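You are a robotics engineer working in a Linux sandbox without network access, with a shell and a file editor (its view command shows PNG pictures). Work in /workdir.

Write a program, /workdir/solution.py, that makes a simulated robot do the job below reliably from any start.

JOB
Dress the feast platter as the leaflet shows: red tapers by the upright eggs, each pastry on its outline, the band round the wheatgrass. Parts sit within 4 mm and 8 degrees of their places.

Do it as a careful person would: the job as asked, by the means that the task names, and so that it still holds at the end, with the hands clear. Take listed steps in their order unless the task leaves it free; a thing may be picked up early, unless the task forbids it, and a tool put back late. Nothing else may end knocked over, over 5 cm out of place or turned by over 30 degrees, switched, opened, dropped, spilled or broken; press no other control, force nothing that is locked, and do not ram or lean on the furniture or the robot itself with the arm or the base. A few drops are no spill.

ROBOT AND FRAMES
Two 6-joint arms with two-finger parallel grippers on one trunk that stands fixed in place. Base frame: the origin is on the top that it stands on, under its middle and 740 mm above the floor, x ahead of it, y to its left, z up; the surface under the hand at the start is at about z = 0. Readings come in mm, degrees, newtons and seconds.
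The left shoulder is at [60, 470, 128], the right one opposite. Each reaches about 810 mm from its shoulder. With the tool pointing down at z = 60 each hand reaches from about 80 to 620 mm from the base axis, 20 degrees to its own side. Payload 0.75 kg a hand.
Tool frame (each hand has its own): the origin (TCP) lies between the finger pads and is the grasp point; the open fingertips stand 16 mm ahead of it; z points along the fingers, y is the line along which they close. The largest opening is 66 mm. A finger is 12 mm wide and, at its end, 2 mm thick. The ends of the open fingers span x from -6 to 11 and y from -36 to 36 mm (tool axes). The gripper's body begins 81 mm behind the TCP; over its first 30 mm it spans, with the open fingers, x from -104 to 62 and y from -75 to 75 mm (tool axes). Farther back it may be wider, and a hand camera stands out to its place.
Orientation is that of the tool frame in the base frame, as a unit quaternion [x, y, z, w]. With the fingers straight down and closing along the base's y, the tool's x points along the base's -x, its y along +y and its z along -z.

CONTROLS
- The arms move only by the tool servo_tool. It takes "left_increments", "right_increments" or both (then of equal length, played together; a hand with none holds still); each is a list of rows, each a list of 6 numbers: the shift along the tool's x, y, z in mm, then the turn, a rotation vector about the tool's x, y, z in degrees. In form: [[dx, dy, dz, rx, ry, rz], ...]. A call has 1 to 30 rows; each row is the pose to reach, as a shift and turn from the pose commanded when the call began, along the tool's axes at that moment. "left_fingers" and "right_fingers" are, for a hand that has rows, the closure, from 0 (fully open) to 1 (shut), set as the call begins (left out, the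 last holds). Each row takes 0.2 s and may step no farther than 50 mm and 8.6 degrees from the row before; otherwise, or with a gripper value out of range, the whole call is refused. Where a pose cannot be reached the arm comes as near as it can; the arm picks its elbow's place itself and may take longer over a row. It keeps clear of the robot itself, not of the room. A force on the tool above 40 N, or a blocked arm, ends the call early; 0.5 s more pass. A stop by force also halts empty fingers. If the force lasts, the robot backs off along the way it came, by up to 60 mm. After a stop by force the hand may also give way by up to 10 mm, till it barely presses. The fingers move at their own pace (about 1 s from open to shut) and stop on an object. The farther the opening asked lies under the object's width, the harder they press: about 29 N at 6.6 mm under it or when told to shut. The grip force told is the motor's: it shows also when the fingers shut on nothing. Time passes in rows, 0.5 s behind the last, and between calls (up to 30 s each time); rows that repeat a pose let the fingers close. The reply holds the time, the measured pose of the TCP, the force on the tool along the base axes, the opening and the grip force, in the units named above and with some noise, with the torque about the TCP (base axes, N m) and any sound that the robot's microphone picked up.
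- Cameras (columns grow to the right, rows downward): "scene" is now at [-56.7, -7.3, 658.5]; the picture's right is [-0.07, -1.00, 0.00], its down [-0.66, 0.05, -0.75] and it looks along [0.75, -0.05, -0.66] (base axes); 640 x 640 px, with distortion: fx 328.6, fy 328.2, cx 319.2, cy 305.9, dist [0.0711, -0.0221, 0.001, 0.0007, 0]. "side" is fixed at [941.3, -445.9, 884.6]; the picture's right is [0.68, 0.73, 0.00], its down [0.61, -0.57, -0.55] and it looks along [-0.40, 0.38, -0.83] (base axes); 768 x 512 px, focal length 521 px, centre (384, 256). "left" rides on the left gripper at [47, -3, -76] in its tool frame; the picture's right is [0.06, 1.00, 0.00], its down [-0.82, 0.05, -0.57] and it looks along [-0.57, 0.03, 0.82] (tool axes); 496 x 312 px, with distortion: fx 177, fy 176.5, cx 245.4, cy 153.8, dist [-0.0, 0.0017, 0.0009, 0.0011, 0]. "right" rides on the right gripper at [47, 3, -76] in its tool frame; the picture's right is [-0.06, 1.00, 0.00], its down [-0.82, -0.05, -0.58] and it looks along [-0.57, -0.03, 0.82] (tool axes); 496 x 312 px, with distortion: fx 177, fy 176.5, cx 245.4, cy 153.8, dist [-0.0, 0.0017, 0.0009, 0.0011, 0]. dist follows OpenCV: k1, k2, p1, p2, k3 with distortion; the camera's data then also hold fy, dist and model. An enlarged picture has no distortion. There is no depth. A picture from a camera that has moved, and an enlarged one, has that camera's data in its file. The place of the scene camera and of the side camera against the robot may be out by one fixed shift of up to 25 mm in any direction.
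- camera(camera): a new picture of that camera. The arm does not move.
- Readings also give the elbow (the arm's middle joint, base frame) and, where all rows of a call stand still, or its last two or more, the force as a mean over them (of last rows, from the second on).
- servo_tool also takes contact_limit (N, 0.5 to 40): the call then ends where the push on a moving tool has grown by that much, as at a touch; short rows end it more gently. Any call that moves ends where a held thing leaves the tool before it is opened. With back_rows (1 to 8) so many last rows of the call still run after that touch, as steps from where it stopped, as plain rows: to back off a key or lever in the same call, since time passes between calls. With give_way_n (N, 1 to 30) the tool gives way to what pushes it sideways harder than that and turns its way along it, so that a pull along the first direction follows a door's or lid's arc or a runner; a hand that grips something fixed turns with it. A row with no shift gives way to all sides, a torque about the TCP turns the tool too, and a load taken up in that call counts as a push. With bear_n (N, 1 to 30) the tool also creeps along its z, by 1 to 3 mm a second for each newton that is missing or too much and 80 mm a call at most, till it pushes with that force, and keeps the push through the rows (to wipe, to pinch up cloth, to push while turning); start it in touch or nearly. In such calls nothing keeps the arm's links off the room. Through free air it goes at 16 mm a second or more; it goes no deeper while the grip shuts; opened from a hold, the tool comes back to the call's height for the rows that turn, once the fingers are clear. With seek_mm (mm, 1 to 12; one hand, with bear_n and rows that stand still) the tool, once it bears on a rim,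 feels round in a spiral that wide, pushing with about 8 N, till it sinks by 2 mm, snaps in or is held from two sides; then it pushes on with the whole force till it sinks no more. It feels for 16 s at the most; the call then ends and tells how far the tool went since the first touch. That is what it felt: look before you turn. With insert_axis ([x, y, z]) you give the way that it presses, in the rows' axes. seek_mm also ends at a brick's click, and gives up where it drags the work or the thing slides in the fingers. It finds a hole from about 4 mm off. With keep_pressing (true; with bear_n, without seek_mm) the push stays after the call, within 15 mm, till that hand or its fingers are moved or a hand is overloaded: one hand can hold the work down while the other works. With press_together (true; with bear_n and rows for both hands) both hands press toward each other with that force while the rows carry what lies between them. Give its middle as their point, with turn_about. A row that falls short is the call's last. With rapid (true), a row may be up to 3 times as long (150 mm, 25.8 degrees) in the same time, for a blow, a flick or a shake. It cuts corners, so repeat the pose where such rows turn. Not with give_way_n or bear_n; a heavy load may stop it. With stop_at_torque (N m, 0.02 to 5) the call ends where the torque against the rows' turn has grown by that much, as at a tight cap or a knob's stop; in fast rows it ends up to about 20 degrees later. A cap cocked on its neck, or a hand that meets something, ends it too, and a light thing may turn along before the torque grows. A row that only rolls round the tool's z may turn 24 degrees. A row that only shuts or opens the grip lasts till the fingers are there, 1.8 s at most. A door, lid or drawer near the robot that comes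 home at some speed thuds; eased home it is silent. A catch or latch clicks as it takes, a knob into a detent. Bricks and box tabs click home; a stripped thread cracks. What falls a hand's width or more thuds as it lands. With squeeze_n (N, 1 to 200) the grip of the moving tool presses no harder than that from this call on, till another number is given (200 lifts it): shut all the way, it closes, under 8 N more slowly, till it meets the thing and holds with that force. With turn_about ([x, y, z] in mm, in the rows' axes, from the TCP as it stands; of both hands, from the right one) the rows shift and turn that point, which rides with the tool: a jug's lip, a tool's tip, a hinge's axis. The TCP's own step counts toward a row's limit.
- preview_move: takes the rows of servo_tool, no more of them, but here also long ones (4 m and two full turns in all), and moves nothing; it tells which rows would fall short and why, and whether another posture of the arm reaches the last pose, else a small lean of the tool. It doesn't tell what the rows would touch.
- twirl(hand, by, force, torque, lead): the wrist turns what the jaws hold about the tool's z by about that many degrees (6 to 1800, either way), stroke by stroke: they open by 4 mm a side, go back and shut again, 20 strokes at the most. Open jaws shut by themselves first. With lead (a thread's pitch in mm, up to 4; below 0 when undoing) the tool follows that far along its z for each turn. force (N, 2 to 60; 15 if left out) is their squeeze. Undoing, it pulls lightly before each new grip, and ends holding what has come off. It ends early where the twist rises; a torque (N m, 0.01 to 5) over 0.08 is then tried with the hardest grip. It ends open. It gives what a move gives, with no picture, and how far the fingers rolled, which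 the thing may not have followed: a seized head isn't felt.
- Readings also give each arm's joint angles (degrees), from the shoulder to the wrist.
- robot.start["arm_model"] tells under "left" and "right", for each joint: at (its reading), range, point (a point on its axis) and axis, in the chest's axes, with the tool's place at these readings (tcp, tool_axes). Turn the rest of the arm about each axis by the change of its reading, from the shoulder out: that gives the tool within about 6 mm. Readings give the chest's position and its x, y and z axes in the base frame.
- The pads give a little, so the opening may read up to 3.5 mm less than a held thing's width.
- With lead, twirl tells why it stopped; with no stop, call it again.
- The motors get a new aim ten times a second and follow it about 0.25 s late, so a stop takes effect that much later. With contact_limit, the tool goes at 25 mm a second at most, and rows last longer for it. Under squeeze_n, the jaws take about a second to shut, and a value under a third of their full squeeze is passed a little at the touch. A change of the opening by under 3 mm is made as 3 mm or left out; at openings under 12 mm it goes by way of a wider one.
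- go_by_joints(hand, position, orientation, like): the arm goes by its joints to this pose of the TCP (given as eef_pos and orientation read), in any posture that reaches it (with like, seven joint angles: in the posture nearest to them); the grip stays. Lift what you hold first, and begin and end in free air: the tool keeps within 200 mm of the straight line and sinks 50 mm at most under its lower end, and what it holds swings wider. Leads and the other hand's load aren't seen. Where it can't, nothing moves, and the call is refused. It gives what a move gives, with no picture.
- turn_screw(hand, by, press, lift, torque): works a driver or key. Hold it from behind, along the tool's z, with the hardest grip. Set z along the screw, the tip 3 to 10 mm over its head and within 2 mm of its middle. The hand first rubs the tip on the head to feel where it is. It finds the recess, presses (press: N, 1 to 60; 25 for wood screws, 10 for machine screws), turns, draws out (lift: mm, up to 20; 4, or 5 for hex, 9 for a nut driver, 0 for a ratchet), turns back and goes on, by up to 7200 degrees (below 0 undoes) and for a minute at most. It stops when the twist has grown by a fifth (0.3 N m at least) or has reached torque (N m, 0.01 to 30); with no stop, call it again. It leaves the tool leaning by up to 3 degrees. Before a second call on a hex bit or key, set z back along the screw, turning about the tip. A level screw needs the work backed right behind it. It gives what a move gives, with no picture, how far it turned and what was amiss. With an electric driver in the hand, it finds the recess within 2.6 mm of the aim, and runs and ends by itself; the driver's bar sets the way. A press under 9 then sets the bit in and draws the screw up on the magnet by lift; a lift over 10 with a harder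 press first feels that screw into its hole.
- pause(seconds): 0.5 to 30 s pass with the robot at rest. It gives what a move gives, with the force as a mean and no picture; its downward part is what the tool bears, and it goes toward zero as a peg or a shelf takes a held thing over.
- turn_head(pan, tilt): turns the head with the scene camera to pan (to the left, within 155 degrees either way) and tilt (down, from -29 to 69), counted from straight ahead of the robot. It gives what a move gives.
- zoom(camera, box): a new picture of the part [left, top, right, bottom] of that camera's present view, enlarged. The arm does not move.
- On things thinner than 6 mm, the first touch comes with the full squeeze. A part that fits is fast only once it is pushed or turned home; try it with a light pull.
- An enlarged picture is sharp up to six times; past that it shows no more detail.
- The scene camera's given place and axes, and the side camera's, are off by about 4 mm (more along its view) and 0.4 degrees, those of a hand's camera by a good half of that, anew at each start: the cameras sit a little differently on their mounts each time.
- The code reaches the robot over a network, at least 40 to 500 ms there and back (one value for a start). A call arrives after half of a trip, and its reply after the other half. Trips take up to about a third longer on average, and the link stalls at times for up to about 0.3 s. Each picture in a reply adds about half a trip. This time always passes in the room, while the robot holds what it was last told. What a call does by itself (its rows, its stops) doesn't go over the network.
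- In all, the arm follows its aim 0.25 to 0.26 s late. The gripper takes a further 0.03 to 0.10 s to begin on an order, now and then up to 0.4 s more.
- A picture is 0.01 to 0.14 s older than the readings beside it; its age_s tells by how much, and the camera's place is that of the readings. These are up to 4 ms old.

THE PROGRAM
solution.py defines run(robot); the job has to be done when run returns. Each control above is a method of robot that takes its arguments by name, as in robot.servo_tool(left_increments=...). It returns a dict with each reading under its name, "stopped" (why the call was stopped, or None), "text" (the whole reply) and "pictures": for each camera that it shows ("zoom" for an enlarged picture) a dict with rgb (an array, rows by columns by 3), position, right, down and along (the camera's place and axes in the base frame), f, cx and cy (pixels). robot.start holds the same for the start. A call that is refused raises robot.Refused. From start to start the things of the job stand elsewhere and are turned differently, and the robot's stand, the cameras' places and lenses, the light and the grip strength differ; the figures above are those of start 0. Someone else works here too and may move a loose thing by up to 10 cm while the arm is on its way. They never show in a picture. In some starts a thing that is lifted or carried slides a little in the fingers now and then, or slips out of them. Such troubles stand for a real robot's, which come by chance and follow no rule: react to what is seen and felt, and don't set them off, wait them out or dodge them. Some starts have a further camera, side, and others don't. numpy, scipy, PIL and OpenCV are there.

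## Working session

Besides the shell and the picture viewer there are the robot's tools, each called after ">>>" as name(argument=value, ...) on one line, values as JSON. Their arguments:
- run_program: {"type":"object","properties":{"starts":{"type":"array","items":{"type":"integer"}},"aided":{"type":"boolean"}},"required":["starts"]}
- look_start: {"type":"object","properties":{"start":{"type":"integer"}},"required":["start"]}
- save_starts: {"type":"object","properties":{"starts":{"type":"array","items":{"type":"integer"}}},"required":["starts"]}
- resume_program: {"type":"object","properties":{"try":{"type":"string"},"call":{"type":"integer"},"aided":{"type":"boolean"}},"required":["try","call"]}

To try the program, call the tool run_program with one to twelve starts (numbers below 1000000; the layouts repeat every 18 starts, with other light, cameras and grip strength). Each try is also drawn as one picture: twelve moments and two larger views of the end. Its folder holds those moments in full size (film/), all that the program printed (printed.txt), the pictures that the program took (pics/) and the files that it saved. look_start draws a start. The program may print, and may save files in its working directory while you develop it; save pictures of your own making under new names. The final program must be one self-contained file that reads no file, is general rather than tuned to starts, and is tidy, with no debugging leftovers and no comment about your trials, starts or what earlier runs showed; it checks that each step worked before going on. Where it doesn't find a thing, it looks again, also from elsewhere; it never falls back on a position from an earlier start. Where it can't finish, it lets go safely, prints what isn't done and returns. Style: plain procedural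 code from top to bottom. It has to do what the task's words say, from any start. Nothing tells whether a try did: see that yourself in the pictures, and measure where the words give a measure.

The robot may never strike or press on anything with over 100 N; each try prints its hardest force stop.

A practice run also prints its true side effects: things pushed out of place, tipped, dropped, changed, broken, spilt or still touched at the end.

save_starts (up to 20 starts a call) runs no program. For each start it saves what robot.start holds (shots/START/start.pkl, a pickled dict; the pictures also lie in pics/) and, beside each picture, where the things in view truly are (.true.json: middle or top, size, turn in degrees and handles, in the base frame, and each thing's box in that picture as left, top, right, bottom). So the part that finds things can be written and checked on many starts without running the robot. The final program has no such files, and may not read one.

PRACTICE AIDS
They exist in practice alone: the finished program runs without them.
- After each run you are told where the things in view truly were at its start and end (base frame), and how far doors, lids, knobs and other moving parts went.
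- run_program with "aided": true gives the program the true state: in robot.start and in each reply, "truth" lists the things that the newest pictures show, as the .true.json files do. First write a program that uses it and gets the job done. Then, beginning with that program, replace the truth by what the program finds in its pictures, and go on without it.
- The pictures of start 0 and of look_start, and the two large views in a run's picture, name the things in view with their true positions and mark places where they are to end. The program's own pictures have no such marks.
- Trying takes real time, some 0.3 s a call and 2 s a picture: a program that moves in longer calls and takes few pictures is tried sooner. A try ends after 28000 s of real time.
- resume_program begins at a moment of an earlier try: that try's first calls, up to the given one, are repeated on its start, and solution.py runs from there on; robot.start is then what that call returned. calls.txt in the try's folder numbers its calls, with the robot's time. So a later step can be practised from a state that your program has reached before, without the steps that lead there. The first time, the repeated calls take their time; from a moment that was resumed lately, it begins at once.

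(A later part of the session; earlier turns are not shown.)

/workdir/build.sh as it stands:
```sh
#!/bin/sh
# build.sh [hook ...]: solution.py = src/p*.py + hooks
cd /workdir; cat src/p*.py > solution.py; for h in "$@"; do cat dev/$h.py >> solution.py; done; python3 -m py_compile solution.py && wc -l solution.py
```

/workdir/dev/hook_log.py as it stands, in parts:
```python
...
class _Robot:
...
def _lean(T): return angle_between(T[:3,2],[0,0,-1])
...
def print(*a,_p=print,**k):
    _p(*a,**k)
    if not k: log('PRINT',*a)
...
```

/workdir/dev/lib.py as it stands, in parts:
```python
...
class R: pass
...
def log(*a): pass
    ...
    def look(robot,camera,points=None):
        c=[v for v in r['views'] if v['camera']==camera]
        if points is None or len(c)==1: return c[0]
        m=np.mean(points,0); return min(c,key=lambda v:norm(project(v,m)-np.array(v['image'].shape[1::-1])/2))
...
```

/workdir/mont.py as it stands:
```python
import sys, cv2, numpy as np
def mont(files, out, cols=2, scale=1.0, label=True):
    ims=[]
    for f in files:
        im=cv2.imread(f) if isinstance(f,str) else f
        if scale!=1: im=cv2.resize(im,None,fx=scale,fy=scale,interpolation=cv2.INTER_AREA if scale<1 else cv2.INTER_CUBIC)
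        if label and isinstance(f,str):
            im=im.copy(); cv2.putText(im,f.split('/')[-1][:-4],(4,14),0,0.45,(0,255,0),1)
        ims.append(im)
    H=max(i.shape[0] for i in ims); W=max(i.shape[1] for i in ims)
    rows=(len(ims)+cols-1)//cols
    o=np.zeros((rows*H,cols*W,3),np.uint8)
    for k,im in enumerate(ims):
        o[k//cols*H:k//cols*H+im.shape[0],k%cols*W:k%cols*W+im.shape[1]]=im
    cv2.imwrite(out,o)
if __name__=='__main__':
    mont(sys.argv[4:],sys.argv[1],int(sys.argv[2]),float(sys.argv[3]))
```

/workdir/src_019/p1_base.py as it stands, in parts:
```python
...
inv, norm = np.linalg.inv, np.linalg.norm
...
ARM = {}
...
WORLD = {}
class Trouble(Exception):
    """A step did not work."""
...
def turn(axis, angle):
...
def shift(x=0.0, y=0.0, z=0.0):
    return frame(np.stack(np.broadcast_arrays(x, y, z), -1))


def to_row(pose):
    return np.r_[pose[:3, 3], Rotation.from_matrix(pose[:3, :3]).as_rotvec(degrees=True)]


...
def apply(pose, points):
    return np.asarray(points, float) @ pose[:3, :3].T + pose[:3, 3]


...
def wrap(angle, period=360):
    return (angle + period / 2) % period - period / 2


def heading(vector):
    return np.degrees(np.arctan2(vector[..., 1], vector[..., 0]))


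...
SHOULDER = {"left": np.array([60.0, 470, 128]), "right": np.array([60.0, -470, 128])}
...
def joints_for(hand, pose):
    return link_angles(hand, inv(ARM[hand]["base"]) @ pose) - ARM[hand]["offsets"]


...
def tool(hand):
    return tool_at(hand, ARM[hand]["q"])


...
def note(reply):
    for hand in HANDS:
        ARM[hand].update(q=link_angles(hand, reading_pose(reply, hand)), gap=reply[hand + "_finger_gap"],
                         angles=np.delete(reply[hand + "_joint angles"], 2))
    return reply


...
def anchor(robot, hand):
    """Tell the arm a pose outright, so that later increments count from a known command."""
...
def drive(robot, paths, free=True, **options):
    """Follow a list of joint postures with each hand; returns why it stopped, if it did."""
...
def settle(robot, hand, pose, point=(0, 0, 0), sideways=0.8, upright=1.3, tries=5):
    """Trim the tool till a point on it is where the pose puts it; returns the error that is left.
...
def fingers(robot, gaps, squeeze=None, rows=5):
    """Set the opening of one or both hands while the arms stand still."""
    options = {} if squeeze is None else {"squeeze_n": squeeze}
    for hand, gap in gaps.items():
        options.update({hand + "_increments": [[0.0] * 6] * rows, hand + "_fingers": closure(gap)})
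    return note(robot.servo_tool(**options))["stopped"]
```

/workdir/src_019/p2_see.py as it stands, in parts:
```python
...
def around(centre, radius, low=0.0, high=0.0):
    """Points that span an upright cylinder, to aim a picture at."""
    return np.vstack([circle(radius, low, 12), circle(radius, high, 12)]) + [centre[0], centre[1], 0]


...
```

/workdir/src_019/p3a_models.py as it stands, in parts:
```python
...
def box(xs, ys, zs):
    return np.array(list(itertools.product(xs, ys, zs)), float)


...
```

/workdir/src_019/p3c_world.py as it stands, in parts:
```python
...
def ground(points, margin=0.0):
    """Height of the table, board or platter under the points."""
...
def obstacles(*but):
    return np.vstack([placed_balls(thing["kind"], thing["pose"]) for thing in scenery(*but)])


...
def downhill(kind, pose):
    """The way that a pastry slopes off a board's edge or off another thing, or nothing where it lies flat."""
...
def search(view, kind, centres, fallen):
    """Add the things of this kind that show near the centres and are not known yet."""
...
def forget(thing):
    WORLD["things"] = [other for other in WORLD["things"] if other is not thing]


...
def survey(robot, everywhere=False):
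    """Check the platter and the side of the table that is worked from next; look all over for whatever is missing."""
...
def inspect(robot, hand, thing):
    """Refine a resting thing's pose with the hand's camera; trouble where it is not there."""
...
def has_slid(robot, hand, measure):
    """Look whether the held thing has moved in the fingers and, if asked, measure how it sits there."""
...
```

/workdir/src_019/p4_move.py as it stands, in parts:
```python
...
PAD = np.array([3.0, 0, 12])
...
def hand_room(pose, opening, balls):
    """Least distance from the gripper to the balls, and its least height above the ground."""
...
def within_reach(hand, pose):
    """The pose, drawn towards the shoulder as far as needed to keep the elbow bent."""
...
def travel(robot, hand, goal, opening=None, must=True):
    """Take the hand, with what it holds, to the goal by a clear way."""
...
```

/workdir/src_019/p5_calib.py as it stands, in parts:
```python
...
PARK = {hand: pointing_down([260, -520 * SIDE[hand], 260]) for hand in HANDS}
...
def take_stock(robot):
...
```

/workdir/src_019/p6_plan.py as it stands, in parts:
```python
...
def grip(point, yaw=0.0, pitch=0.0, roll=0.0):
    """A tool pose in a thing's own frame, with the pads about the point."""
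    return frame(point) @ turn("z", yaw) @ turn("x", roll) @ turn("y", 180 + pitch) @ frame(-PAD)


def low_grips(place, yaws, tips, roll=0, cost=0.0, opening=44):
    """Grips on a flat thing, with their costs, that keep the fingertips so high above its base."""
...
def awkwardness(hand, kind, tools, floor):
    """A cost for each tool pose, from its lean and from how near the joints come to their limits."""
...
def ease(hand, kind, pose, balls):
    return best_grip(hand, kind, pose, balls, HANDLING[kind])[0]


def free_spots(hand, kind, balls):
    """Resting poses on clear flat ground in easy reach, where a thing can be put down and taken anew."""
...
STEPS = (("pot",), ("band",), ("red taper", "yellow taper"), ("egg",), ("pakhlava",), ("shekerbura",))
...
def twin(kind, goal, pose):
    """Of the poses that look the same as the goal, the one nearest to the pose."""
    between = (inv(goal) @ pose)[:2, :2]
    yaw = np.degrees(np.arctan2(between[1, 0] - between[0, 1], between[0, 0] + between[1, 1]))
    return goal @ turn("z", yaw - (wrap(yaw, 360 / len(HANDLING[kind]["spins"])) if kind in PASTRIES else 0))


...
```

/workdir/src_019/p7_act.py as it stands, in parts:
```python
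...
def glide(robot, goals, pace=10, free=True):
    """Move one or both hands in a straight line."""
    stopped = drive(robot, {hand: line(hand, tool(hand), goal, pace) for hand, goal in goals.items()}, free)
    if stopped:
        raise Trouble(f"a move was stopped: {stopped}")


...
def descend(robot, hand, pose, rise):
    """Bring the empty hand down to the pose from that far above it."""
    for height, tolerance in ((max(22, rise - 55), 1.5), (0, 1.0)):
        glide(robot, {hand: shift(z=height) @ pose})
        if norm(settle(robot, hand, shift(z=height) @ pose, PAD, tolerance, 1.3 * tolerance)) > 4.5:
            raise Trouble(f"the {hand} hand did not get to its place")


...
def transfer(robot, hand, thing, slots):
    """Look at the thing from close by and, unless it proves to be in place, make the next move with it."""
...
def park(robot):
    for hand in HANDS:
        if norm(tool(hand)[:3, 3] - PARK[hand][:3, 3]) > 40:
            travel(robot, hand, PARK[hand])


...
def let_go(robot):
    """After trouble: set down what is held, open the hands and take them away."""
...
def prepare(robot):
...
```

```bash
cd /workdir && ls runs/019_start10 | head -30; ls runs/019_start10/film | head; cat dev/t_far.py; cat dev/t_plan.py; grep -n "PINCH\|Trouble\|plan shek" runs/019_start10/log.txt | tail -50
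```

```text
calls.txt
film
film.png
log.txt
moves.pkl
pics
printed.txt
rec0010_find_platter.pkl
rec0010_survey.pkl
rec0035_find_platter.pkl
rec0036_find_platter.pkl
rec0036_survey.pkl
rec0061_find_platter.pkl
rec0062_find_platter.pkl
rec0062_survey.pkl
rec0065_inspect.pkl
rec0071_has_slid.pkl
rec0073_find_platter.pkl
rec0074_has_slid.pkl
rec0082_has_slid.pkl
rec0084_find_platter.pkl
rec0085_has_slid.pkl
rec0087_has_slid.pkl
rec0089_has_slid.pkl
rec0093_find_platter.pkl
rec0093_survey.pkl
rec0096_inspect.pkl
rec0103_has_slid.pkl
rec0107_find_platter.pkl
rec0108_has_slid.pkl
00_0s.png
01_59s.png
02_119s.png
03_194s.png
04_312s.png
05_479s.png
06_745s.png
07_931s.png
08_1147s.png
09_1412s.png
__name__='x'; exec(open('/workdir/dev/t_plan.py').read())
for s in range(18):
    setup(s); refloor(); out_=[]
    for kind in PASTRIES:
        T=[t for t in WORLD['things'] if t['kind']==kind]
        while T:
            E=[ease('left',kind,t['pose'],obstacles(t)) for t in T]; k=int(np.argmin(E)); t=T.pop(k)
            P=t['pose']; out=heading(P[:3,3]-SHOULDER['left']); d=norm((P[:3,3]-SHOULDER['left'])[:2])
            if E[k]>3.5 or d>660:
                b=apply(inv(WORLD['boards'][0]),P[:3,3])
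                print(s,kind[:3],P[:3,3],'d%.0f rel %.0f tilt %.0f ease %.1f'%(d,wrap(heading(P[:3,0])-out),angle_between(P[:3,2],[0,0,1]),E[k]),'board',b[:2],'edge %.0f'%table_edge(),flush=True)
            forget(t)
exec(open('/workdir/dev/lib.py').read())
W=pickle.load(open('dev/worlds18.pkl','rb'))
def setup(s):
    d=pickle.load(open('/workdir/runs/009_start3/data.pkl','rb')) if not ARM else None
    if d: ARM.update(d['ARM']); LENS.update(d['LENS'])
    import copy; WORLD.clear(); WORLD.update(copy.deepcopy(W[s]))
    for h in HANDS: ARM[h]['held']=None; ARM[h]['offsets']=np.zeros(6); ARM[h]['base']=np.eye(4); ARM[h]['q']=joints_for(h,PARK[h])
def lean(T): return angle_between(T[:3,2],[0,0,-1])
if __name__=='__main__':
  for s in map(int,sys.argv[1:]):
    setup(s); print('start',s)
    for kinds in STEPS:
        h=KINDS[kinds[0]]['hand']
        for n in range(20):
            sl=open_slots(kinds)
            if not sl: break
            balls=obstacles(); t0=time.time()
            es=[ease(h,k,WORLD['platter']@x,balls) for k,x in sl]
            if min(es)>4:
                k,x=sl[0]; a=heading(SHOULDER[h]-WORLD['platter'][:3,3])-heading((WORLD['platter']@x)[:3,3]-WORLD['platter'][:3,3])
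                move_platter(WORLD['platter']@turn('z',a)); print('  turn',np.round(es,1)); continue
            kind=sl[np.argmin(es)][0]; goals=[WORLD['platter']@x for (k,x),e in zip(sl,es) if k==kind and e<=4]
            T=[t for t in WORLD['things'] if t['kind']==kind and not in_place(t)]
            if not T: break
            t=min(T,key=lambda t:ease(h,kind,t['pose'],obstacles(t))); t1=time.time()
            p=plan_move(h,t,goals); t2=time.time()
            if p is None: print('  NO PLAN',kind,t['pose'][:3,3]); t['pose']=goals[0]; continue
            if len(p['cost'])>2 or sum(c[0] for c in p['cost'])+p['cost'][0][1]>5 or t2-t0>2: print('  ',kind,'d%.0f'%norm((t['pose'][:3,3]-SHOULDER[h])[:2]),'lean %.0f %.0f'%(lean(p['take']),lean(p['put'])),p['opening'],p['release'],np.array(p['cost']).T.round(1).tolist(),'%.1fs %.1fs'%(t1-t0,t2-t1))
            t['pose']=p['goal']
225: 394/155  722s PRINT Trouble: turning the platter was stopped: stopped in row 6 (left hand): the held thing left the tool; the commanded pose is now the measured one
377: 624/236 1162s PRINT Trouble: turning the platter was stopped: stopped in row 6 (right hand): the held thing left the tool; the commanded pose is now the measured one
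388: 645/241 1212s PRINT Trouble: turning the platter was stopped: stopped in row 7 (right hand): the held thing left the tool; the commanded pose is now the measured one
445: 732/272 1391s  plan shekerbura [625.9 355.1  10.1] ('lean 7 7 open 55 49 final 1', [[0.5, 0.8], [0.3, 0.3]])
447: 734/273 1398s  plan shekerbura [625.6 355.2  10.5] ('lean 7 7 open 55 49 final 1', [[0.2, 0.8], [0.3, 0.3]])
452: 744/275 1412s  plan shekerbura [626.4 355.6  46. ] ('lean 7 7 open None 49 final 1', [[0.0, 2.6], [0.0, 0.0]])
464: 758/282 1436s  plan shekerbura [603.2 284.2  10.1] ('lean 40 40 open 55 49 final 1', [[2.0, 2.5], [0.0, 0.0]])
465: 760/283 1443s PRINT Trouble: the shekerbura is not as it seemed
470: 767/286 1453s  plan shekerbura [546.9 226.7  10. ] ('lean 40 40 open 55 49 final 1', [[1.9, 2.5], [0.0, 0.0]])
472: 769/287 1466s  plan shekerbura [547.7 227.9  10.2] ('lean 40 40 open 55 49 final 1', [[1.4, 2.5], [0.0, 0.0]])
477: 776/289 1476s  plan shekerbura [548.2 227.6  47.6] ('lean 40 40 open None 44 final 1', [[0.0, 4.2], [0.0, 0.0]])
504: 823/302 1573s  plan shekerbura [690.4 207.3  11.4] None
506: 826/303 1583s  plan shekerbura [698.  208.5   6.3] None
507: 829/303 1599s  PINCH shekerbura [698.  208.5   6.3] yaw 162 tilt 23 axis -139 lean 41 open 66
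515: 845/306 1629s  plan shekerbura [694.1 226.   -0.1] None
517: 848/307 1645s  plan shekerbura [695.6 225.9  -0.7] None
518: 848/307 1645s PRINT Trouble: no way was found to move the shekerbura
522: 855/309 1659s  plan shekerbura [695.6 225.9  -0.7] None
523: 855/309 1659s PRINT Trouble: no way was found to move the shekerbura
526: 859/311 1663s  plan shekerbura [695.6 225.9  -0.7] None
528: 861/312 1671s  plan shekerbura [693.7 225.9   0.8] None
529: 861/312 1671s PRINT Trouble: no way was found to move the shekerbura
533: 867/314 1682s PRINT Trouble: the shekerbura is not as it seemed
537: 874/319 1686s  plan shekerbura [690.5 218.6   0.1] None
539: 876/320 1711s  plan shekerbura [691.2 226.5   2.2] None
540: 877/320 1719s  PINCH shekerbura [691.2 226.5   2.2] yaw 168 tilt 6 axis 108 lean 43 open 66
548: 900/333 1744s  plan shekerbura [690.9 215.4  -0.1] None
550: 903/334 1824s  plan shekerbura [695.6 222.2  -0.7] None
551: 904/334 1827s  PINCH shekerbura [695.6 222.2  -0.7] yaw 156 tilt 2 axis -85 lean 42 open 66
559: 918/339 1852s  plan shekerbura [692.4 214.2  -0.1] None
561: 920/340 1877s  plan shekerbura [693.4 217.1   1.4] None
562: 921/340 1880s  PINCH shekerbura [693.4 217.1   1.4] yaw 150 tilt 0 axis 105 lean 31 open 66
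570: 932/343 1899s  plan shekerbura [694.9 214.7  -0. ] ('lean 49 50 open 66 66 final 0', [[5.6, 4.8, 0.3, 2.3], [4.2, 4.2, 0.3, 0.3]])
572: 934/344 1913s  plan shekerbura [693.  213.8   1.3] ('lean 49 50 open 66 66 final 0', [[4.3, 4.8, 0.3, 2.3], [4.2, 4.2, 0.3, 0.3]])
577: 942/344 1928s PRINT Trouble: a move was stopped: stopped in row 4 (left hand): the held thing left the tool; the commanded pose is now the measured one
583: 950/347 1940s  plan shekerbura [696.8 216.4  -0. ] ('lean 34 35 open 66 66 final 0', [[2.9, 1.9, 1.4, 1.8], [3.9, 3.9, 0.3, 0.3]])
585: 952/348 1953s  plan shekerbura [695.8 216.2   1.2] ('lean 34 35 open 66 66 final 0', [[2.4, 1.9, 1.4, 1.8], [3.9, 3.9, 0.3, 0.3]])
590: 957/348 1964s PRINT Trouble: a move was stopped: stopped in row 4 (left hand): the held thing left the tool; the commanded pose is now the measured one
596: 965/351 1976s  plan shekerbura [694.5 217.3  -0.1] ('lean 30 30 open 66 66 final 0', [[2.7, 2.0, 0.7, 2.1], [3.9, 3.9, 0.3, 0.3]])
598: 968/352 1992s  plan shekerbura [699.4 218.4  -1.1] ('lean 35 35 open 66 66 final 0', [[3.8, 1.5, 0.7, 2.1], [3.9, 3.9, 0.3, 0.3]])
603: 976/352 2007s PRINT Trouble: a move was stopped: stopped in row 5 (left hand): the held thing left the tool; the commanded pose is now the measured one
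```

View /workdir/shots/10/pics/000_side.png

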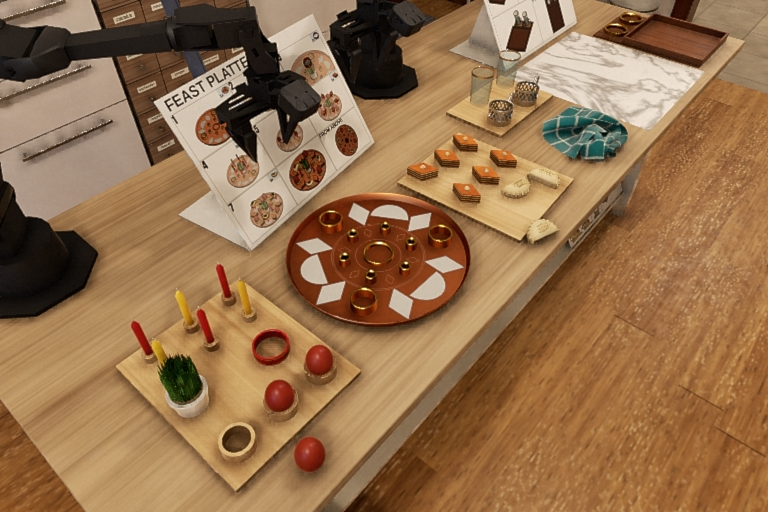

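```bash
cd /workdir && cat > dev/hook_wedge.py <<'EOF'

def wedge(xc,tips,pitch,yaw,flip):
    G=grip((0,0,0),0,pitch); G=G if G[0,2]<0 else grip((0,0,0),0,-pitch)
    G=G@turn('z',flip)
    c=apply(G,box((-1.5,8.5),[0],[15.5]))
    return shift(-15)@turn('z',yaw)@shift(15+xc-c[:,0].min(),0,tips-c[:,2].min())@G
def _after(robot,h,thing,before,opening):
    kind=thing['kind']
    fingers(robot,{h:opening},rows=6); ARM[h]['held']=None; forget(thing)
    glide(robot,{h:within_reach(h,shift(z=40)@tool(h))}); anchor(robot,h)
    travel(robot,h,PARK[h]); c=before[:3,3]
    search(look(robot,'scene',around(c,110)),kind,[c[:2]],False)
    new=[t for t in WORLD['things'] if t['kind']==kind and norm(t['pose'][:3,3]-c)<70 and not t.get('old')]
    return to_row(inv(before)@twin(kind,new[0]['pose'],before)) if new else None
def _pick(thing,Gs,opening,ends=(np.eye(4),)):
    h='left'; out=[]
    for G in Gs:
        c=0
        for E in ends:
            T=thing['pose']@E@G; c+=awkwardness(h,thing['kind'],T[None],ground(thing['pose'][:3,3],-20))[0]
            c+=np.abs(joints_for(h,T)-ARM[h]['q']).max()/100+20*(hand_room(T,opening,obstacles(thing))[0]<3)
        out.append((c/len(ends),G))
    return min(out,key=lambda o:o[0])
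def _wedge(robot,thing,xc,tips,pitch,sq,slide):
    h='left'
    c,G=_pick(thing,[wedge(xc,tips,pitch,y,f) for y in (0,-15,15) for f in (0,180)],66)
    if c>15: log('TRIAL skip'); return False
    travel(robot,h,shift(z=35)@thing['pose']@G,66); inspect(robot,h,thing)
    before=thing['pose']; T=before@G
    descend(robot,h,before@shift(slide)@G,35)
    if slide: glide(robot,{h:T},3); settle(robot,h,T,PAD,1,1.3)
    err=apply(inv(before),apply(tool(h),PAD))-apply(G,PAD)
    fingers(robot,{h:0},sq,rows=8); g0=ARM[h]['gap']
    thing['in_hand'],ARM[h]['held']=inv(tool(h))@thing['pose'],thing
    res='ok'; turn_=0; g1=g2=0
    try:
        if g0<45: raise Trouble('missed')
        glide(robot,{h:shift(z=14)@T},6); g1=ARM[h]['gap']
        for _ in range(2): glide(robot,{h:shift(-50,0,14)@T},25); glide(robot,{h:shift(z=14)@T},25)
        note(robot.pause(seconds=12)); g2=ARM[h]['gap']
        if g2<45: raise Trouble('lost')
        i0=thing['in_hand']; has_slid(robot,h,True); turn_=to_row(inv(i0)@thing['in_hand'])
        glide(robot,{h:shift(z=2)@T},6)
    except Trouble as t: res=str(t)[-70:-40] if len(str(t))>40 else str(t)
    d=_after(robot,h,thing,before,66)
    log('TRIAL wedge xc',xc,'tips',tips,'pitch',pitch,'sq',sq,'slide',slide,res,'gap %.1f %.1f %.1f'%(g0,g1,g2),'err',err,'inhand',turn_,'after',d)
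    return True
def _twist(robot,thing,skew,tips):
    h='left'; best=(99,)
    for sg in (1,-1):
        s=sg*skew; opening=min(66,36+skew*0.24+14)
        Gs=[G for G,_ in low_grips((2.8-s**2/310,s*abs(s)/515),(s-90,s+90),tips,0,0,opening) if G[0,2]<0 and abs(_lean(G)-40)<1]
        E=shift(-15)@turn('z',sg*45)@shift(15)
        best=min(best,(*_pick(thing,Gs,opening,(np.eye(4),E)),sg),key=lambda b:b[0])
    if best[0]>15: log('TRIAL skip'); return False
    c,G,sg=best
    travel(robot,h,shift(z=35)@thing['pose']@G,opening); inspect(robot,h,thing)
    before=thing['pose']; descend(robot,h,before@G,35); fingers(robot,{h:0},3,rows=10); g0=ARM[h]['gap']
    st=drive(robot,{h:[joints_for(h,before@shift(-15)@turn('z',sg*a)@shift(15)@G) for a in np.linspace(0,45,13)[1:]]},free=False); g1=ARM[h]['gap']
    dz=apply(tool(h),PAD)[2]-apply(before@G,PAD)[2]
    d=_after(robot,h,thing,before,opening)
    log('TRIAL twist skew',sg*skew,'tips',tips,st and st[-70:-40],'gap %.1f %.1f'%(g0,g1),'dz %.1f'%dz,'after',d)
    return True
def run(robot):
    robot=_Robot(robot); take_stock(robot); prepare(robot); WORLD['abandoned']=list(STEPS[:4]); survey(robot,True)
    rng=np.random.default_rng(int(robot.start['left_eef_pos'][0]*10))
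    L=[(_wedge,xc,tips,pitch,sq,0 if xc>0 else 8) for xc in (-3,0,3,6) for tips in (4,9) for pitch in (25,45) for sq in (3,5)]
    L+=[(_twist,s,t) for s in (30,45,60) for t in (4,11)]*2
    kind='shekerbura'
    T=[t for t in WORLD['things'] if t['kind']==kind]
    thing=min(T,key=lambda t:ease('left',kind,t['pose'],obstacles(t))+norm(t['pose'][:2,3]-[450,300])/100)
    for t in WORLD['things']: t['old']=t is not thing
    fresh=True; done=0; skips=0
    for k in rng.permutation(len(L)):
        T=[t for t in WORLD['things'] if t['kind']==kind and not t.get('old')]
        if not T:
            park(robot); survey(robot,True); T=[t for t in WORLD['things'] if t['kind']==kind and not t.get('old')]
            if not T: break
        out=heading(SHOULDER['left']-T[0]['pose'][:3,3])
        if fresh or downhill(kind,T[0]['pose']) is not None or abs(wrap(heading(T[0]['pose'][:3,0])-out))>50:
            try:
                S=[p for p in free_spots('left',kind,obstacles(T[0])) if abs(wrap(heading(p[:3,0])-heading(SHOULDER['left']-p[:3,3])))<25]
                S=S[len(S)//2:]
                for _ in range(2):
                    transfer(robot,'left',T[0],[inv(WORLD['platter'])@p for p in S])
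                    if abs(wrap(heading(T[0]['pose'][:3,0])-out))<50: break
            except (Trouble,robot.Refused) as t: log('setup trouble',t); let_go(robot); continue
            fresh=False
        try: done+=L[k][0](robot,T[0],*L[k][1:])
        except (Trouble,robot.Refused) as t: log('TRIAL trouble',t); let_go(robot)
        if done>=14: break
    park(robot); log('END')
EOF
./build.sh hook_log hook_wedge && python3 - <<'EOF'
exec(open('/workdir/dev/lib.py').read())
exec(open('/workdir/dev/hook_wedge.py').read())
for f in (0,180):
    G=wedge(0,4,35,0,f); print(G.round(2)); print(apply(G,box((-1.5,8.5),[-33,33],[15.5])))
EOF
grep -n "TRIAL" runs/018_start*/log.txt | cut -d: -f1 | uniq -c
```

```text
2367 solution.py
[[-0.8  0.  -0.6 15.8]
 [ 0.   1.   0.   0. ]
 [ 0.6  0.  -0.8 17.6]
 [ 0.   0.   0.   1. ]]
[[  8.2 -33.    4. ]
 [  8.2  33.    4. ]
 [  0.  -33.    9.7]
 [  0.   33.    9.7]]
[[ 0.8  0.  -0.6 10.1]
 [ 0.  -1.   0.   0. ]
 [-0.6 -0.  -0.8 21.6]
 [ 0.   0.   0.   1. ]]
[[ -0.   33.    9.7]
 [  0.  -33.    9.7]
 [  8.2  33.    4. ]
 [  8.2 -33.    4. ]]
     23 runs/018_start1/log.txt
     23 runs/018_start13/log.txt
      2 runs/018_start2/log.txt
      9 runs/018_start4/log.txt
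     24 runs/018_start5/log.txt
     31 runs/018_start8/log.txt
```

```bash
cd /workdir && sed -i 's/for tips in (4,9) for pitch/for tips in (2.5,6) for pitch/' dev/hook_wedge.py && ./build.sh hook_log hook_wedge && cp solution.py /tmp/exp_wedge.py
```

```text
2367 solution.py
```

>>> run_program(starts=[1,5,8,13], aided=true)

```text
start 1: the program crashed; ended at 465 s after 238 calls; force stops 0; side effects: none; picture: runs/020_start1/film.png
truly, at the start (base frame, mm): copper feast platter middle [520.0, -40.0, 13.0], turned 90.0 degrees; wheatgrass pot middle [507.0, -395.0, 59.0], turned -149.0 degrees; red band middle [515.0, -305.0, 19.0], turned 90.0 degrees; red taper middle [385.0, -435.0, 55.0], turned 90.0 degrees; red taper middle [385.0, -285.0, 55.0], turned 90.0 degrees; red taper middle [438.0, -360.0, 55.0], turned 90.0 degrees; yellow taper middle [385.0, -360.0, 55.0], turned 90.0 degrees; yellow taper middle [438.0, -435.0, 55.0], turned 90.0 degrees; yellow taper middle [438.0, -285.0, 55.0], turned 90.0 degrees; feast egg middle [634.0, -404.0, 37.0], turned -102.0 degrees; feast egg middle [692.0, -333.0, 27.0], turned -103.0 degrees; feast egg middle [669.0, -252.0, 27.0], turned 141.0 degrees; saffron pakhlava middle [386.0, 201.0, 24.0], turned 179.0 degrees; saffron pakhlava middle [387.0, 276.0, 24.0], turned 179.0 degrees; saffron pakhlava middle [388.0, 351.0, 24.0], turned 179.0 degrees; saffron pakhlava middle [483.0, 200.0, 24.0], turned 179.0 degrees
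truly, at the end (base frame, mm): copper feast platter middle [520.0, -40.0, 13.0], turned 90.0 degrees; wheatgrass pot middle [507.0, -395.0, 59.0], turned -149.0 degrees; red band middle [515.0, -305.0, 19.0], turned 90.0 degrees; red taper middle [385.0, -435.0, 55.0], turned 90.0 degrees; red taper middle [385.0, -285.0, 55.0], turned 90.0 degrees; red taper middle [438.0, -360.0, 55.0], turned 90.0 degrees; yellow taper middle [385.0, -360.0, 55.0], turned 90.0 degrees; yellow taper middle [438.0, -435.0, 55.0], turned 90.0 degrees; yellow taper middle [438.0, -285.0, 55.0], turned 90.0 degrees; feast egg middle [634.0, -404.0, 37.0], turned -102.0 degrees; feast egg middle [692.0, -333.0, 27.0], turned -103.0 degrees; feast egg middle [669.0, -252.0, 27.0], turned 141.0 degrees; saffron pakhlava middle [386.0, 201.0, 24.0], turned 179.0 degrees; saffron pakhlava middle [387.0, 276.0, 24.0], turned 179.0 degrees; saffron pakhlava middle [388.0, 351.0, 24.0], turned 179.0 degrees; saffron pakhlava middle [483.0, 200.0, 24.0], turned 179.0 degrees
Traceback (most recent call last):
  File "solution.py", line 2364, in run
    try: done+=L[k][0](robot,T[0],*L[k][1:])
               ~~~~~~~^^^^^^^^^^^^^^^^^^^^^^
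  File "solution.py", line 2332, in _twist
    travel(robot,h,shift(z=35)@thing['pose']@G,opening); inspect(robot,h,thing)
                                                         ~~~~~~~^^^^^^^^^^^^^^^
  File "solution.py", line 2263, in g
    d=pickle.dumps(dict(ARM={h:dict(ARM[h],held=idx(ARM[h]['held'])) for h in HANDS},WORLD=dict(WORLD,things=[bare(t) for t in WORLD['things']]),args=[('thing',idx(x)) if isinstance(x,dict) else x for x in a],off=_S['off']))
                                                                                                                                                                ~~~^^^
  File "solution.py", line 2262, in <lambda>
    idx=lambda t:None if t is None else [i for i,x in enumerate(WORLD['things']) if x is t][0]
                                        ~~~~~~~~~~~~~~~~~~~~~~~~~~~~~~~~~~~~~~~~~~~~~~~~~~~^^^
IndexError: list index out of range

start 5: the program ran to its end; ended at 381 s after 224 calls; force stops 0; side effects: none; picture: runs/020_start5/film.png
truly, at the start (base frame, mm): copper feast platter middle [501.0, -34.0, 13.0], turned 90.0 degrees; wheatgrass pot middle [500.0, -441.0, 59.0], turned 25.0 degrees; red band middle [530.0, -309.0, 19.0], turned -33.0 degrees; red taper middle [385.0, -435.0, 55.0], turned 90.0 degrees; red taper middle [385.0, -285.0, 55.0], turned 90.0 degrees; red taper middle [438.0, -360.0, 55.0], turned 90.0 degrees; yellow taper middle [385.0, -360.0, 55.0], turned 90.0 degrees; yellow taper middle [438.0, -435.0, 55.0], turned 90.0 degrees; yellow taper middle [438.0, -285.0, 55.0], turned 90.0 degrees; feast egg middle [600.0, -438.0, 39.0], turned 90.0 degrees; feast egg middle [712.0, -367.0, 19.0], turned 94.0 degrees; feast egg middle [642.0,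 -259.0, 37.0], turned 127.0 degrees; saffron pakhlava middle [400.0, 205.0, 24.0], turned 180.0 degrees; saffron pakhlava middle [400.0, 280.0, 24.0], turned 180.0 degrees; saffron pakhlava middle [491.0, 356.0, 24.0], turned -104.0 degrees; saffron pakhlava middle [494.0, 180.0, 24.0], turned -163.0 degrees
truly, at the end (base frame, mm): copper feast platter middle [501.0, -34.0, 13.0], turned 90.0 degrees; wheatgrass pot middle [500.0, -441.0, 59.0], turned 25.0 degrees; red band middle [530.0, -309.0, 19.0], turned -33.0 degrees; red taper middle [385.0, -435.0, 55.0], turned 90.0 degrees; red taper middle [385.0, -285.0, 55.0], turned 90.0 degrees; red taper middle [438.0, -360.0, 55.0], turned 90.0 degrees; yellow taper middle [385.0, -360.0, 55.0], turned 90.0 degrees; yellow taper middle [438.0, -435.0, 55.0], turned 90.0 degrees; yellow taper middle [438.0, -285.0, 55.0], turned 90.0 degrees; feast egg middle [600.0, -438.0, 39.0], turned 90.0 degrees; feast egg middle [712.0, -367.0, 19.0], turned 94.0 degrees; feast egg middle [642.0, -259.0, 37.0], turned 127.0 degrees; saffron pakhlava middle [400.0, 205.0, 24.0], turned 180.0 degrees; saffron pakhlava middle [400.0, 280.0, 24.0], turned 180.0 degrees; saffron pakhlava middle [491.0, 356.0, 24.0], turned -104.0 degrees; saffron pakhlava middle [494.0, 180.0, 24.0], turned -163.0 degrees

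start 8: the program ran to its end; ended at 748 s after 366 calls; force stops 0; side effects: none; picture: runs/020_start8/film.png
truly, at the start (base frame, mm): copper feast platter middle [520.0, -40.0, 13.0], turned 90.0 degrees; wheatgrass pot middle [494.0, -447.0, 59.0], turned 72.0 degrees; red band middle [529.0, -293.0, 19.0], turned 126.0 degrees; red taper middle [385.0, -435.0, 55.0], turned 90.0 degrees; red taper middle [385.0, -285.0, 55.0], turned 90.0 degrees; red taper middle [438.0, -360.0, 55.0], turned 90.0 degrees; yellow taper middle [385.0, -360.0, 55.0], turned 90.0 degrees; yellow taper middle [438.0, -435.0, 55.0], turned 90.0 degrees; yellow taper middle [438.0, -285.0, 55.0], turned 90.0 degrees; feast egg middle [564.0, -413.0, 37.0], turned 82.0 degrees; feast egg middle [664.0, -386.0, 27.0], turned -27.0 degrees; feast egg middle [668.0, -253.0, 27.0], turned -116.0 degrees; saffron pakhlava middle [385.0, 194.0, 24.0], turned 116.0 degrees; saffron pakhlava middle [401.0, 285.0, 24.0], turned -25.0 degrees; saffron pakhlava middle [389.0, 365.0, 24.0], turned 180.0 degrees; saffron pakhlava middle [473.0, 198.0, 24.0], turned 75.0 degrees
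truly, at the end (base frame, mm): copper feast platter middle [520.0, -40.0, 13.0], turned 90.0 degrees; wheatgrass pot middle [494.0, -447.0, 59.0], turned 72.0 degrees; red band middle [529.0, -293.0, 19.0], turned 126.0 degrees; red taper middle [385.0, -435.0, 55.0], turned 90.0 degrees; red taper middle [385.0, -285.0, 55.0], turned 90.0 degrees; red taper middle [438.0, -360.0, 55.0], turned 90.0 degrees; yellow taper middle [385.0, -360.0, 55.0], turned 90.0 degrees; yellow taper middle [438.0, -435.0, 55.0], turned 90.0 degrees; yellow taper middle [438.0, -285.0, 55.0], turned 90.0 degrees; feast egg middle [564.0, -413.0, 37.0], turned 82.0 degrees; feast egg middle [664.0, -386.0, 27.0], turned -27.0 degrees; feast egg middle [668.0, -253.0, 27.0], turned -116.0 degrees; saffron pakhlava middle [385.0, 194.0, 24.0], turned 116.0 degrees; saffron pakhlava middle [401.0, 285.0, 24.0], turned -25.0 degrees; saffron pakhlava middle [389.0, 365.0, 24.0], turned 180.0 degrees; saffron pakhlava middle [473.0, 198.0, 24.0], turned 75.0 degrees

start 13: the program crashed; ended at 150 s after 80 calls; force stops 0; side effects: none; picture: runs/020_start13/film.png
truly, at the start (base frame, mm): copper feast platter middle [546.0, -31.0, 13.0], turned 89.0 degrees; wheatgrass pot middle [490.0, -446.0, 59.0], turned 9.0 degrees; red band middle [515.0, -305.0, 19.0], turned 90.0 degrees; red taper middle [385.0, -435.0, 55.0], turned 90.0 degrees; red taper middle [385.0, -285.0, 55.0], turned 90.0 degrees; red taper middle [438.0, -360.0, 55.0], turned 90.0 degrees; yellow taper middle [385.0, -360.0, 55.0], turned 90.0 degrees; yellow taper middle [438.0, -435.0, 55.0], turned 90.0 degrees; yellow taper middle [438.0, -285.0, 55.0], turned 90.0 degrees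; feast egg middle [682.0, -421.0, 27.0], turned -99.0 degrees; feast egg middle [692.0, -345.0, 27.0], turned 4.0 degrees; feast egg middle [667.0, -260.0, 27.0], turned -49.0 degrees; saffron pakhlava middle [387.0, 201.0, 24.0], turned -179.0 degrees; saffron pakhlava middle [386.0, 276.0, 24.0], turned -179.0 degrees; saffron pakhlava middle [385.0, 351.0, 24.0], turned -179.0 degrees; saffron pakhlava middle [487.0, 237.0, 24.0], turned -96.0 degrees
truly, at the end (base frame, mm): copper feast platter middle [546.0, -31.0, 13.0], turned 89.0 degrees; wheatgrass pot middle [490.0, -446.0, 59.0], turned 9.0 degrees; red band middle [515.0, -305.0, 19.0], turned 90.0 degrees; red taper middle [385.0, -435.0, 55.0], turned 90.0 degrees; red taper middle [385.0, -285.0, 55.0], turned 90.0 degrees; red taper middle [438.0, -360.0, 55.0], turned 90.0 degrees; yellow taper middle [385.0, -360.0, 55.0], turned 90.0 degrees; yellow taper middle [438.0, -435.0, 55.0], turned 90.0 degrees; yellow taper middle [438.0, -285.0, 55.0], turned 90.0 degrees; feast egg middle [682.0, -421.0, 27.0], turned -99.0 degrees; feast egg middle [692.0, -345.0, 27.0], turned 4.0 degrees; feast egg middle [667.0, -260.0, 27.0], turned -49.0 degrees; saffron pakhlava middle [387.0, 201.0, 24.0], turned -179.0 degrees; saffron pakhlava middle [386.0, 276.0, 24.0], turned -179.0 degrees; saffron pakhlava middle [385.0, 351.0, 24.0], turned -179.0 degrees; saffron pakhlava middle [487.0, 237.0, 24.0], turned -96.0 degrees
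Traceback (most recent call last):
  File "solution.py", line 2364, in run
    try: done+=L[k][0](robot,T[0],*L[k][1:])
               ~~~~~~~^^^^^^^^^^^^^^^^^^^^^^
  File "solution.py", line 2303, in _wedge
    travel(robot,h,shift(z=35)@thing['pose']@G,66); inspect(robot,h,thing)
                                                    ~~~~~~~^^^^^^^^^^^^^^^
  File "solution.py", line 2263, in g
    d=pickle.dumps(dict(ARM={h:dict(ARM[h],held=idx(ARM[h]['held'])) for h in HANDS},WORLD=dict(WORLD,things=[bare(t) for t in WORLD['things']]),args=[('thing',idx(x)) if isinstance(x,dict) else x for x in a],off=_S['off']))
                                                                                                                                                                ~~~^^^
  File "solution.py", line 2262, in <lambda>
    idx=lambda t:None if t is None else [i for i,x in enumerate(WORLD['things']) if x is t][0]
                                        ~~~~~~~~~~~~~~~~~~~~~~~~~~~~~~~~~~~~~~~~~~~~~~~~~~~^^^
IndexError: list index out of range
```

```bash
cd /workdir && for s in 1 5 8 13; do echo "== $s"; grep -h "TRIAL\|trouble\|PINCH" runs/020_start$s/log.txt | cut -c16-220; done; tail -30 runs/020_start5/log.txt | cut -c1-200; grep -n "plan\|PINCH" runs/020_start13/log.txt | cut -c1-200
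```

```text
== 1
TRIAL twist skew -60 tips 4 None gap 43.2 27.2 dz 1.8 after [  7.2  -9.5  -0.1  -0.5   0.2 -79. ]
TRIAL trouble the left hand was stopped: the arm fell short
TRIAL trouble the shekerbura is not as it seemed
setup trouble the shekerbura is not as it seemed
TRIAL wedge xc 3 tips 6 pitch 25 sq 5 slide 0 missed gap 0.0 0.0 0.0 err [-0.4  0.2  0.4] inhand 0 after [-17.    4.    0.3  -0.    0.1   0.9]
TRIAL wedge xc 3 tips 6 pitch 45 sq 3 slide 0 missed gap 0.0 0.0 0.0 err [0.  0.3 0.2] inhand 0 after [-15.4   2.6   0.    0.6   0.3  -8.5]
 PINCH shekerbura [614.  322.2   9.4] yaw 144 tilt 1 axis -171 lean 5 open 66
== 5
TRIAL twist skew -30 tips 11 e held thing left the tool; th gap 37.4 13.3 dz 8.4 after [ -0.2  -2.4  -0.2  -0.4   0.2 -39.9]
TRIAL trouble the left hand did not get to its place
setup trouble the shekerbura is not as it seemed
TRIAL wedge xc 3 tips 6 pitch 25 sq 5 slide 0 missed gap 0.0 0.0 0.0 err [ 0.3  0.5 -0.2] inhand 0 after [-18.1   4.8  -0.   -0.3   0.1  -0.5]
TRIAL wedge xc 0 tips 6 pitch 25 sq 3 slide 8 ok gap 58.1 58.1 58.1 err [ 0.6  0.4 -1.3] inhand [-1.  -0.1  0.1 -0.6 -0.7 -0. ] after None
== 8
TRIAL wedge xc 6 tips 2.5 pitch 25 sq 5 slide 0 missed gap 0.0 0.0 0.0 err [-0.1  0.8  0.5] inhand 0 after [-14.6  -2.5  -0.4  -0.3  -0.7   3.2]
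TRIAL skip
TRIAL wedge xc 6 tips 2.5 pitch 25 sq 3 slide 0 missed gap 0.0 0.0 0.0 err [ 0.4 -0.2 -1.1] inhand 0 after [-16.3   1.3   2.8   0.4   4.2   2.1]
TRIAL twist skew 30 tips 11 None gap 37.2 34.8 dz 0.6 after [-6.2 10.5  0.   0.7  0.4 55.6]
TRIAL wedge xc -3 tips 2.5 pitch 45 sq 3 slide 8 e held thing left the tool; th gap 57.0 0.0 0.0 err [-0.2  0.8 -0.1] inhand 0 after [-6.  -2.6 -0.4  0.8  0.5 -4.9]
TRIAL wedge xc 6 tips 6 pitch 45 sq 3 slide 0 missed gap 0.0 0.0 0.0 err [ 0.4 -0.8 -0.8] inhand 0 after [-12.    2.8   0.1   0.1   0.8  -1.9]
TRIAL twist skew 30 tips 4 None gap 39.2 38.8 dz -1.2 after [-2.1  8.7  0.5  0.8  0.2 57. ]
TRIAL wedge xc -3 tips 6 pitch 25 sq 5 slide 8 e held thing left the tool; th gap 58.0 0.0 0.0 err [ 0.3 -0.1 -0.5] inhand 0 after [-4.4  0.8 -0.1 -0.8 -0.   1.5]
TRIAL skip
TRIAL skip
TRIAL skip
TRIAL skip
TRIAL skip
TRIAL wedge xc 0 tips 2.5 pitch 25 sq 3 slide 8 ok gap 59.2 59.2 59.2 err [ 0.3 -0.3 -1.3] inhand [-0.4  0.3 -0.1 -0.2  1.  -0.1] after [-1.5  0.4 -0.2 -0.2 -0.8  0.3]
TRIAL wedge xc 3 tips 2.5 pitch 25 sq 5 slide 0 ok gap 56.4 56.4 56.4 err [-0.4  0.6  0. ] inhand [-0.7  0.1 -0.5 -0.1  1.5  0.9] after [-0.6  2.  -0.3 -0.  -1.1  1.3]
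TRIAL wedge xc 0 tips 6 pitch 25 sq 5 slide 8 e held thing left the tool; th gap 56.0 0.0 0.0 err [ 0.4  0.9 -0.2] inhand 0 after [-4.1  1.7 -0.4 -0.2 -1.   1. ]
TRIAL wedge xc 6 tips 6 pitch 25 sq 3 slide 0 missed gap 0.0 0.0 0.0 err [-0.5  0.3 -0.1] inhand 0 after [-16.2  -0.8   2.7   0.1   2.7  -6.3]
TRIAL twist skew 30 tips 11 None gap 37.2 33.0 dz 3.1 after [-4.9  6.6 -0.3  1.1  0.6 49.2]
TRIAL wedge xc 3 tips 6 pitch 45 sq 5 slide 0 missed gap 0.0 0.0 0.0 err [-0.  -0.3  0.8] inhand 0 after [-14.5   3.9   0.2   0.1   0.9   2.2]
TRIAL twist skew -60 tips 11 e held thing left the tool; th gap 25.8 16.6 dz 2.3 after [ 10.9   5.    0.2  -0.1  -0.5 -36.6]
== 13
 PINCH shekerbura [551.1 263.9   9.8] yaw -179 tilt 0 axis -44 lean 5 open 66
 161/ 67  273s   fingers {'left': (66.0, 65.9, 0.0)}
 165/ 68  280s  admit shekerbura [614.  287.7  10. ] yaw 177 tilt 1 a 0.75
 165/ 68  280s TRIAL wedge xc 3 tips 6 pitch 25 sq 5 slide 0 missed gap 0.0 0.0 0.0 err [ 0.3  0.5 -0.2] inhand 0 after [-18.1   4.8  -0.   -0.3   0.1  -0.5]
 165/ 68  280s  plan shekerbura [614.  287.7  10. ] ('lean 9 10 open 55 55 final 1', [[0.8, 0.1], [0.0, 0.0]])
 167/ 69  285s  inspect change [-1.4 -1.1  0.  -0.3  1.5  0.3] 
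 167/ 69  285s  plan shekerbura [615.4 288.8  10. ] ('lean 4 5 open 55 55 final 1', [[0.6, 0.1], [0.0, 0.0]])
 171/ 69  290s   settle [-0.9 -0.3 -1.4] n 2 F [-5.7  1.8 -2.6]
 173/ 69  292s   settle [ 0.4 -0.1  1. ] n 1 F [ 6.  -2.1  2.5]
 174/ 69  296s   fingers {'left': (0.0, 35.5, 1.3)}
 177/ 71  298s   held   l0.76/0.8 s0.46/0.1 gap 35.5 moved [ 0.3  0.  -0.3] [ 0.4 -0.3 -0.4] 
 177/ 71  298s  plan shekerbura [614.3 289.5  41.2] ('lean 4 5 open None 55 final 1', [[0.0, 0.2], [0.0, 0.0]])
 177/ 71  298s   route 6 rows top 65
 181/ 74  300s   held   l0.77/1.0 s0.52/0.9 gap 35.5 moved [ 0.6 -0.5 -0.8] [0.6 0.1 0.2] 
 184/ 74  305s   settle [-0.1  0.4 -0.2] n 2 F [ 5.1 -0.8 -0.2]
 185/ 75  305s   held   l0.83/1.0 gap 35.5 moved [ 0. -0. -0.] [-0.  0.  0.] 
 185/ 75  305s   lower 9 True [-0.1  0.4 -0.2] 0.3 deg
 186/ 75  306s   settle [-0.5  0.3 -0.3] n 0 F [-2.6  0.2  1.2]
 187/ 76  306s   held   l0.84/1.0 gap 35.5 moved [0. 0. 0.] [ 0. -0.  0.] 
 187/ 76  306s   lower 1.5 True [-0.5  0.3 -0.3] 0.2 deg
 188/ 76  308s   fingers {'left': (55.0, 55.4, 0.1)}
 191/ 77  313s  inspect change [ 0.8  1.1  0.1 -0.4 -0.2  0.2] 
 192/ 77  315s   settle [-0.1 -0.6  0.5] n 0 F [11.2 -1.5 -2. ]
 193/ 77  316s   settle [-0.9  0.1 -0.9] n 0 F [ 2.5 -0.1  3.1]
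 194/ 77  318s   settle [-0.8 -0.  -1.3] n 0 F [-9.1  2.1  0.2]
 195/ 77  321s   fingers {'left': (0.0, 58.1, 2.5)}
 203/ 79  340s   held   l0.77/0.9 s0.43/0.2 gap 58.1 moved [-1.   0.3  0.4] [-0.3  0.8  0.2] 
 205/ 79  343s   fingers {'left': (66.0, 65.9, 0.0)}
 209/ 80  350s TRIAL wedge xc 0 tips 6 pitch 25 sq 3 slide 8 ok gap 58.1 58.1 58.1 err [ 0.6  0.4 -1.3] inhand [-1.  -0.1  0.1 -0.6 -0.7 -0. ] after None
 224/ 95  350s survey missing {'shekerbura': 1} | 
 224/ 95  350s END
7:  67/ 41  121s  plan shekerbura [550.5 263.2  10.1] None
9:  69/ 42  129s  plan shekerbura [551.1 263.9   9.8] None
10:  70/ 42  132s  PINCH shekerbura [551.1 263.9   9.8] yaw -179 tilt 0 axis -44 lean 5 open 66
```

```bash
cd /workdir && grep -n -B12 -A3 "fell short" runs/020_start1/log.txt | cut -c1-190; grep -n -B8 -A3 "did not get" runs/020_start5/log.txt | cut -c1-190;  grep -n -B6 -A3 "not as it" runs/020_start5/log.txt | cut -c1-190
```

```text
55-left_finger_force: 0.0
56-left_joint angles: [18.8, 70.0, 0.0, 13.3, -27.9, 125.2, 140.7]
57-left_elbow: [346
58- 138/ 60  261s TEXT time: 260.7
59-left_eef_pos: [548.5, 384.7, 151.6]
60-left_orientation: [0.793, -0.129, -0.155, -0.575]
61-left_contact_force: [-6.2, 3.4, -1.9]
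62-left_wrist_torque: [-0.19, 0.01, -0.21]
63-left_finger_gap: 65.9
64-left_finger_force: 0.0
65-left_joint angles: [28.5, 55.2, 0.0, 42.6, -65.5, 119.6, 175.3]
66-left_elbow: [30
67: 139/ 60  262s TRIAL trouble the left hand was stopped: the arm fell short
68- 140/ 60  263s   fingers {'left': (66.0, 65.9, 0.1)}
69- 144/ 60  275s  plan shekerbura [585.5 339.4  10.2] ('lean 0 0 open 55 55 final 1', [[0.5, 0.1], [0.0, 0.0]])
70- 146/ 61  280s  inspect change [   2.6   -0.8    0.2    0.3   -0.8 -178.4] 
69-left_orientation: [0.844, -0.429, -0.305, -0.106]
70-left_contact_force: [12.8, -5.6, -2.4]
71-left_wrist_torque: [0.12, 0.12, 0.08]
72-left_finger_gap: 65.5
73-left_finger_force: 0.2
74-left_joint angles: [20.9, 68.2, 0.0, 18.6, -18.8, 126.6, 140.2]
75-left_elbow: [341.
76- 135/ 60  225s   settle [-53.2  23.9 -11.2] n 3 F [12.8 -5.6 -2.4]
77: 135/ 60  225s TRIAL trouble the left hand did not get to its place
78- 136/ 60  226s   fingers {'left': (66.0, 65.5, 0.0)}
79- 137/ 60  228s TEXT time: 228.2
80-left_eef_pos: [623.2, 328.5, 48.0]
83-left_wrist_torque: [-0.04, 0.22, 0.03]
84-left_finger_gap: 65.5
85-left_finger_force: 0.6
86-left_joint angles: [19.1, 56.9, 0.0, 33.2, -14.8, 91.4, 175.2]
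87-left_elbow: [328.0, 
88- 142/ 60  238s  plan shekerbura [587.4 340.7  10.4] ('lean 1 0 open 55 55 final 1', [[0.5, 0.1], [0.0, 0.0]])
89: 144/ 61  243s setup trouble the shekerbura is not as it seemed
90- 145/ 61  246s   fingers {'left': (65.4, 65.5, 0.1)}
91- 153/ 66  252s  admit shekerbura [596.2 292.7  10.1] yaw 177 tilt 0 a 0.72
92- 153/ 66  252s survey missing {} | 
```

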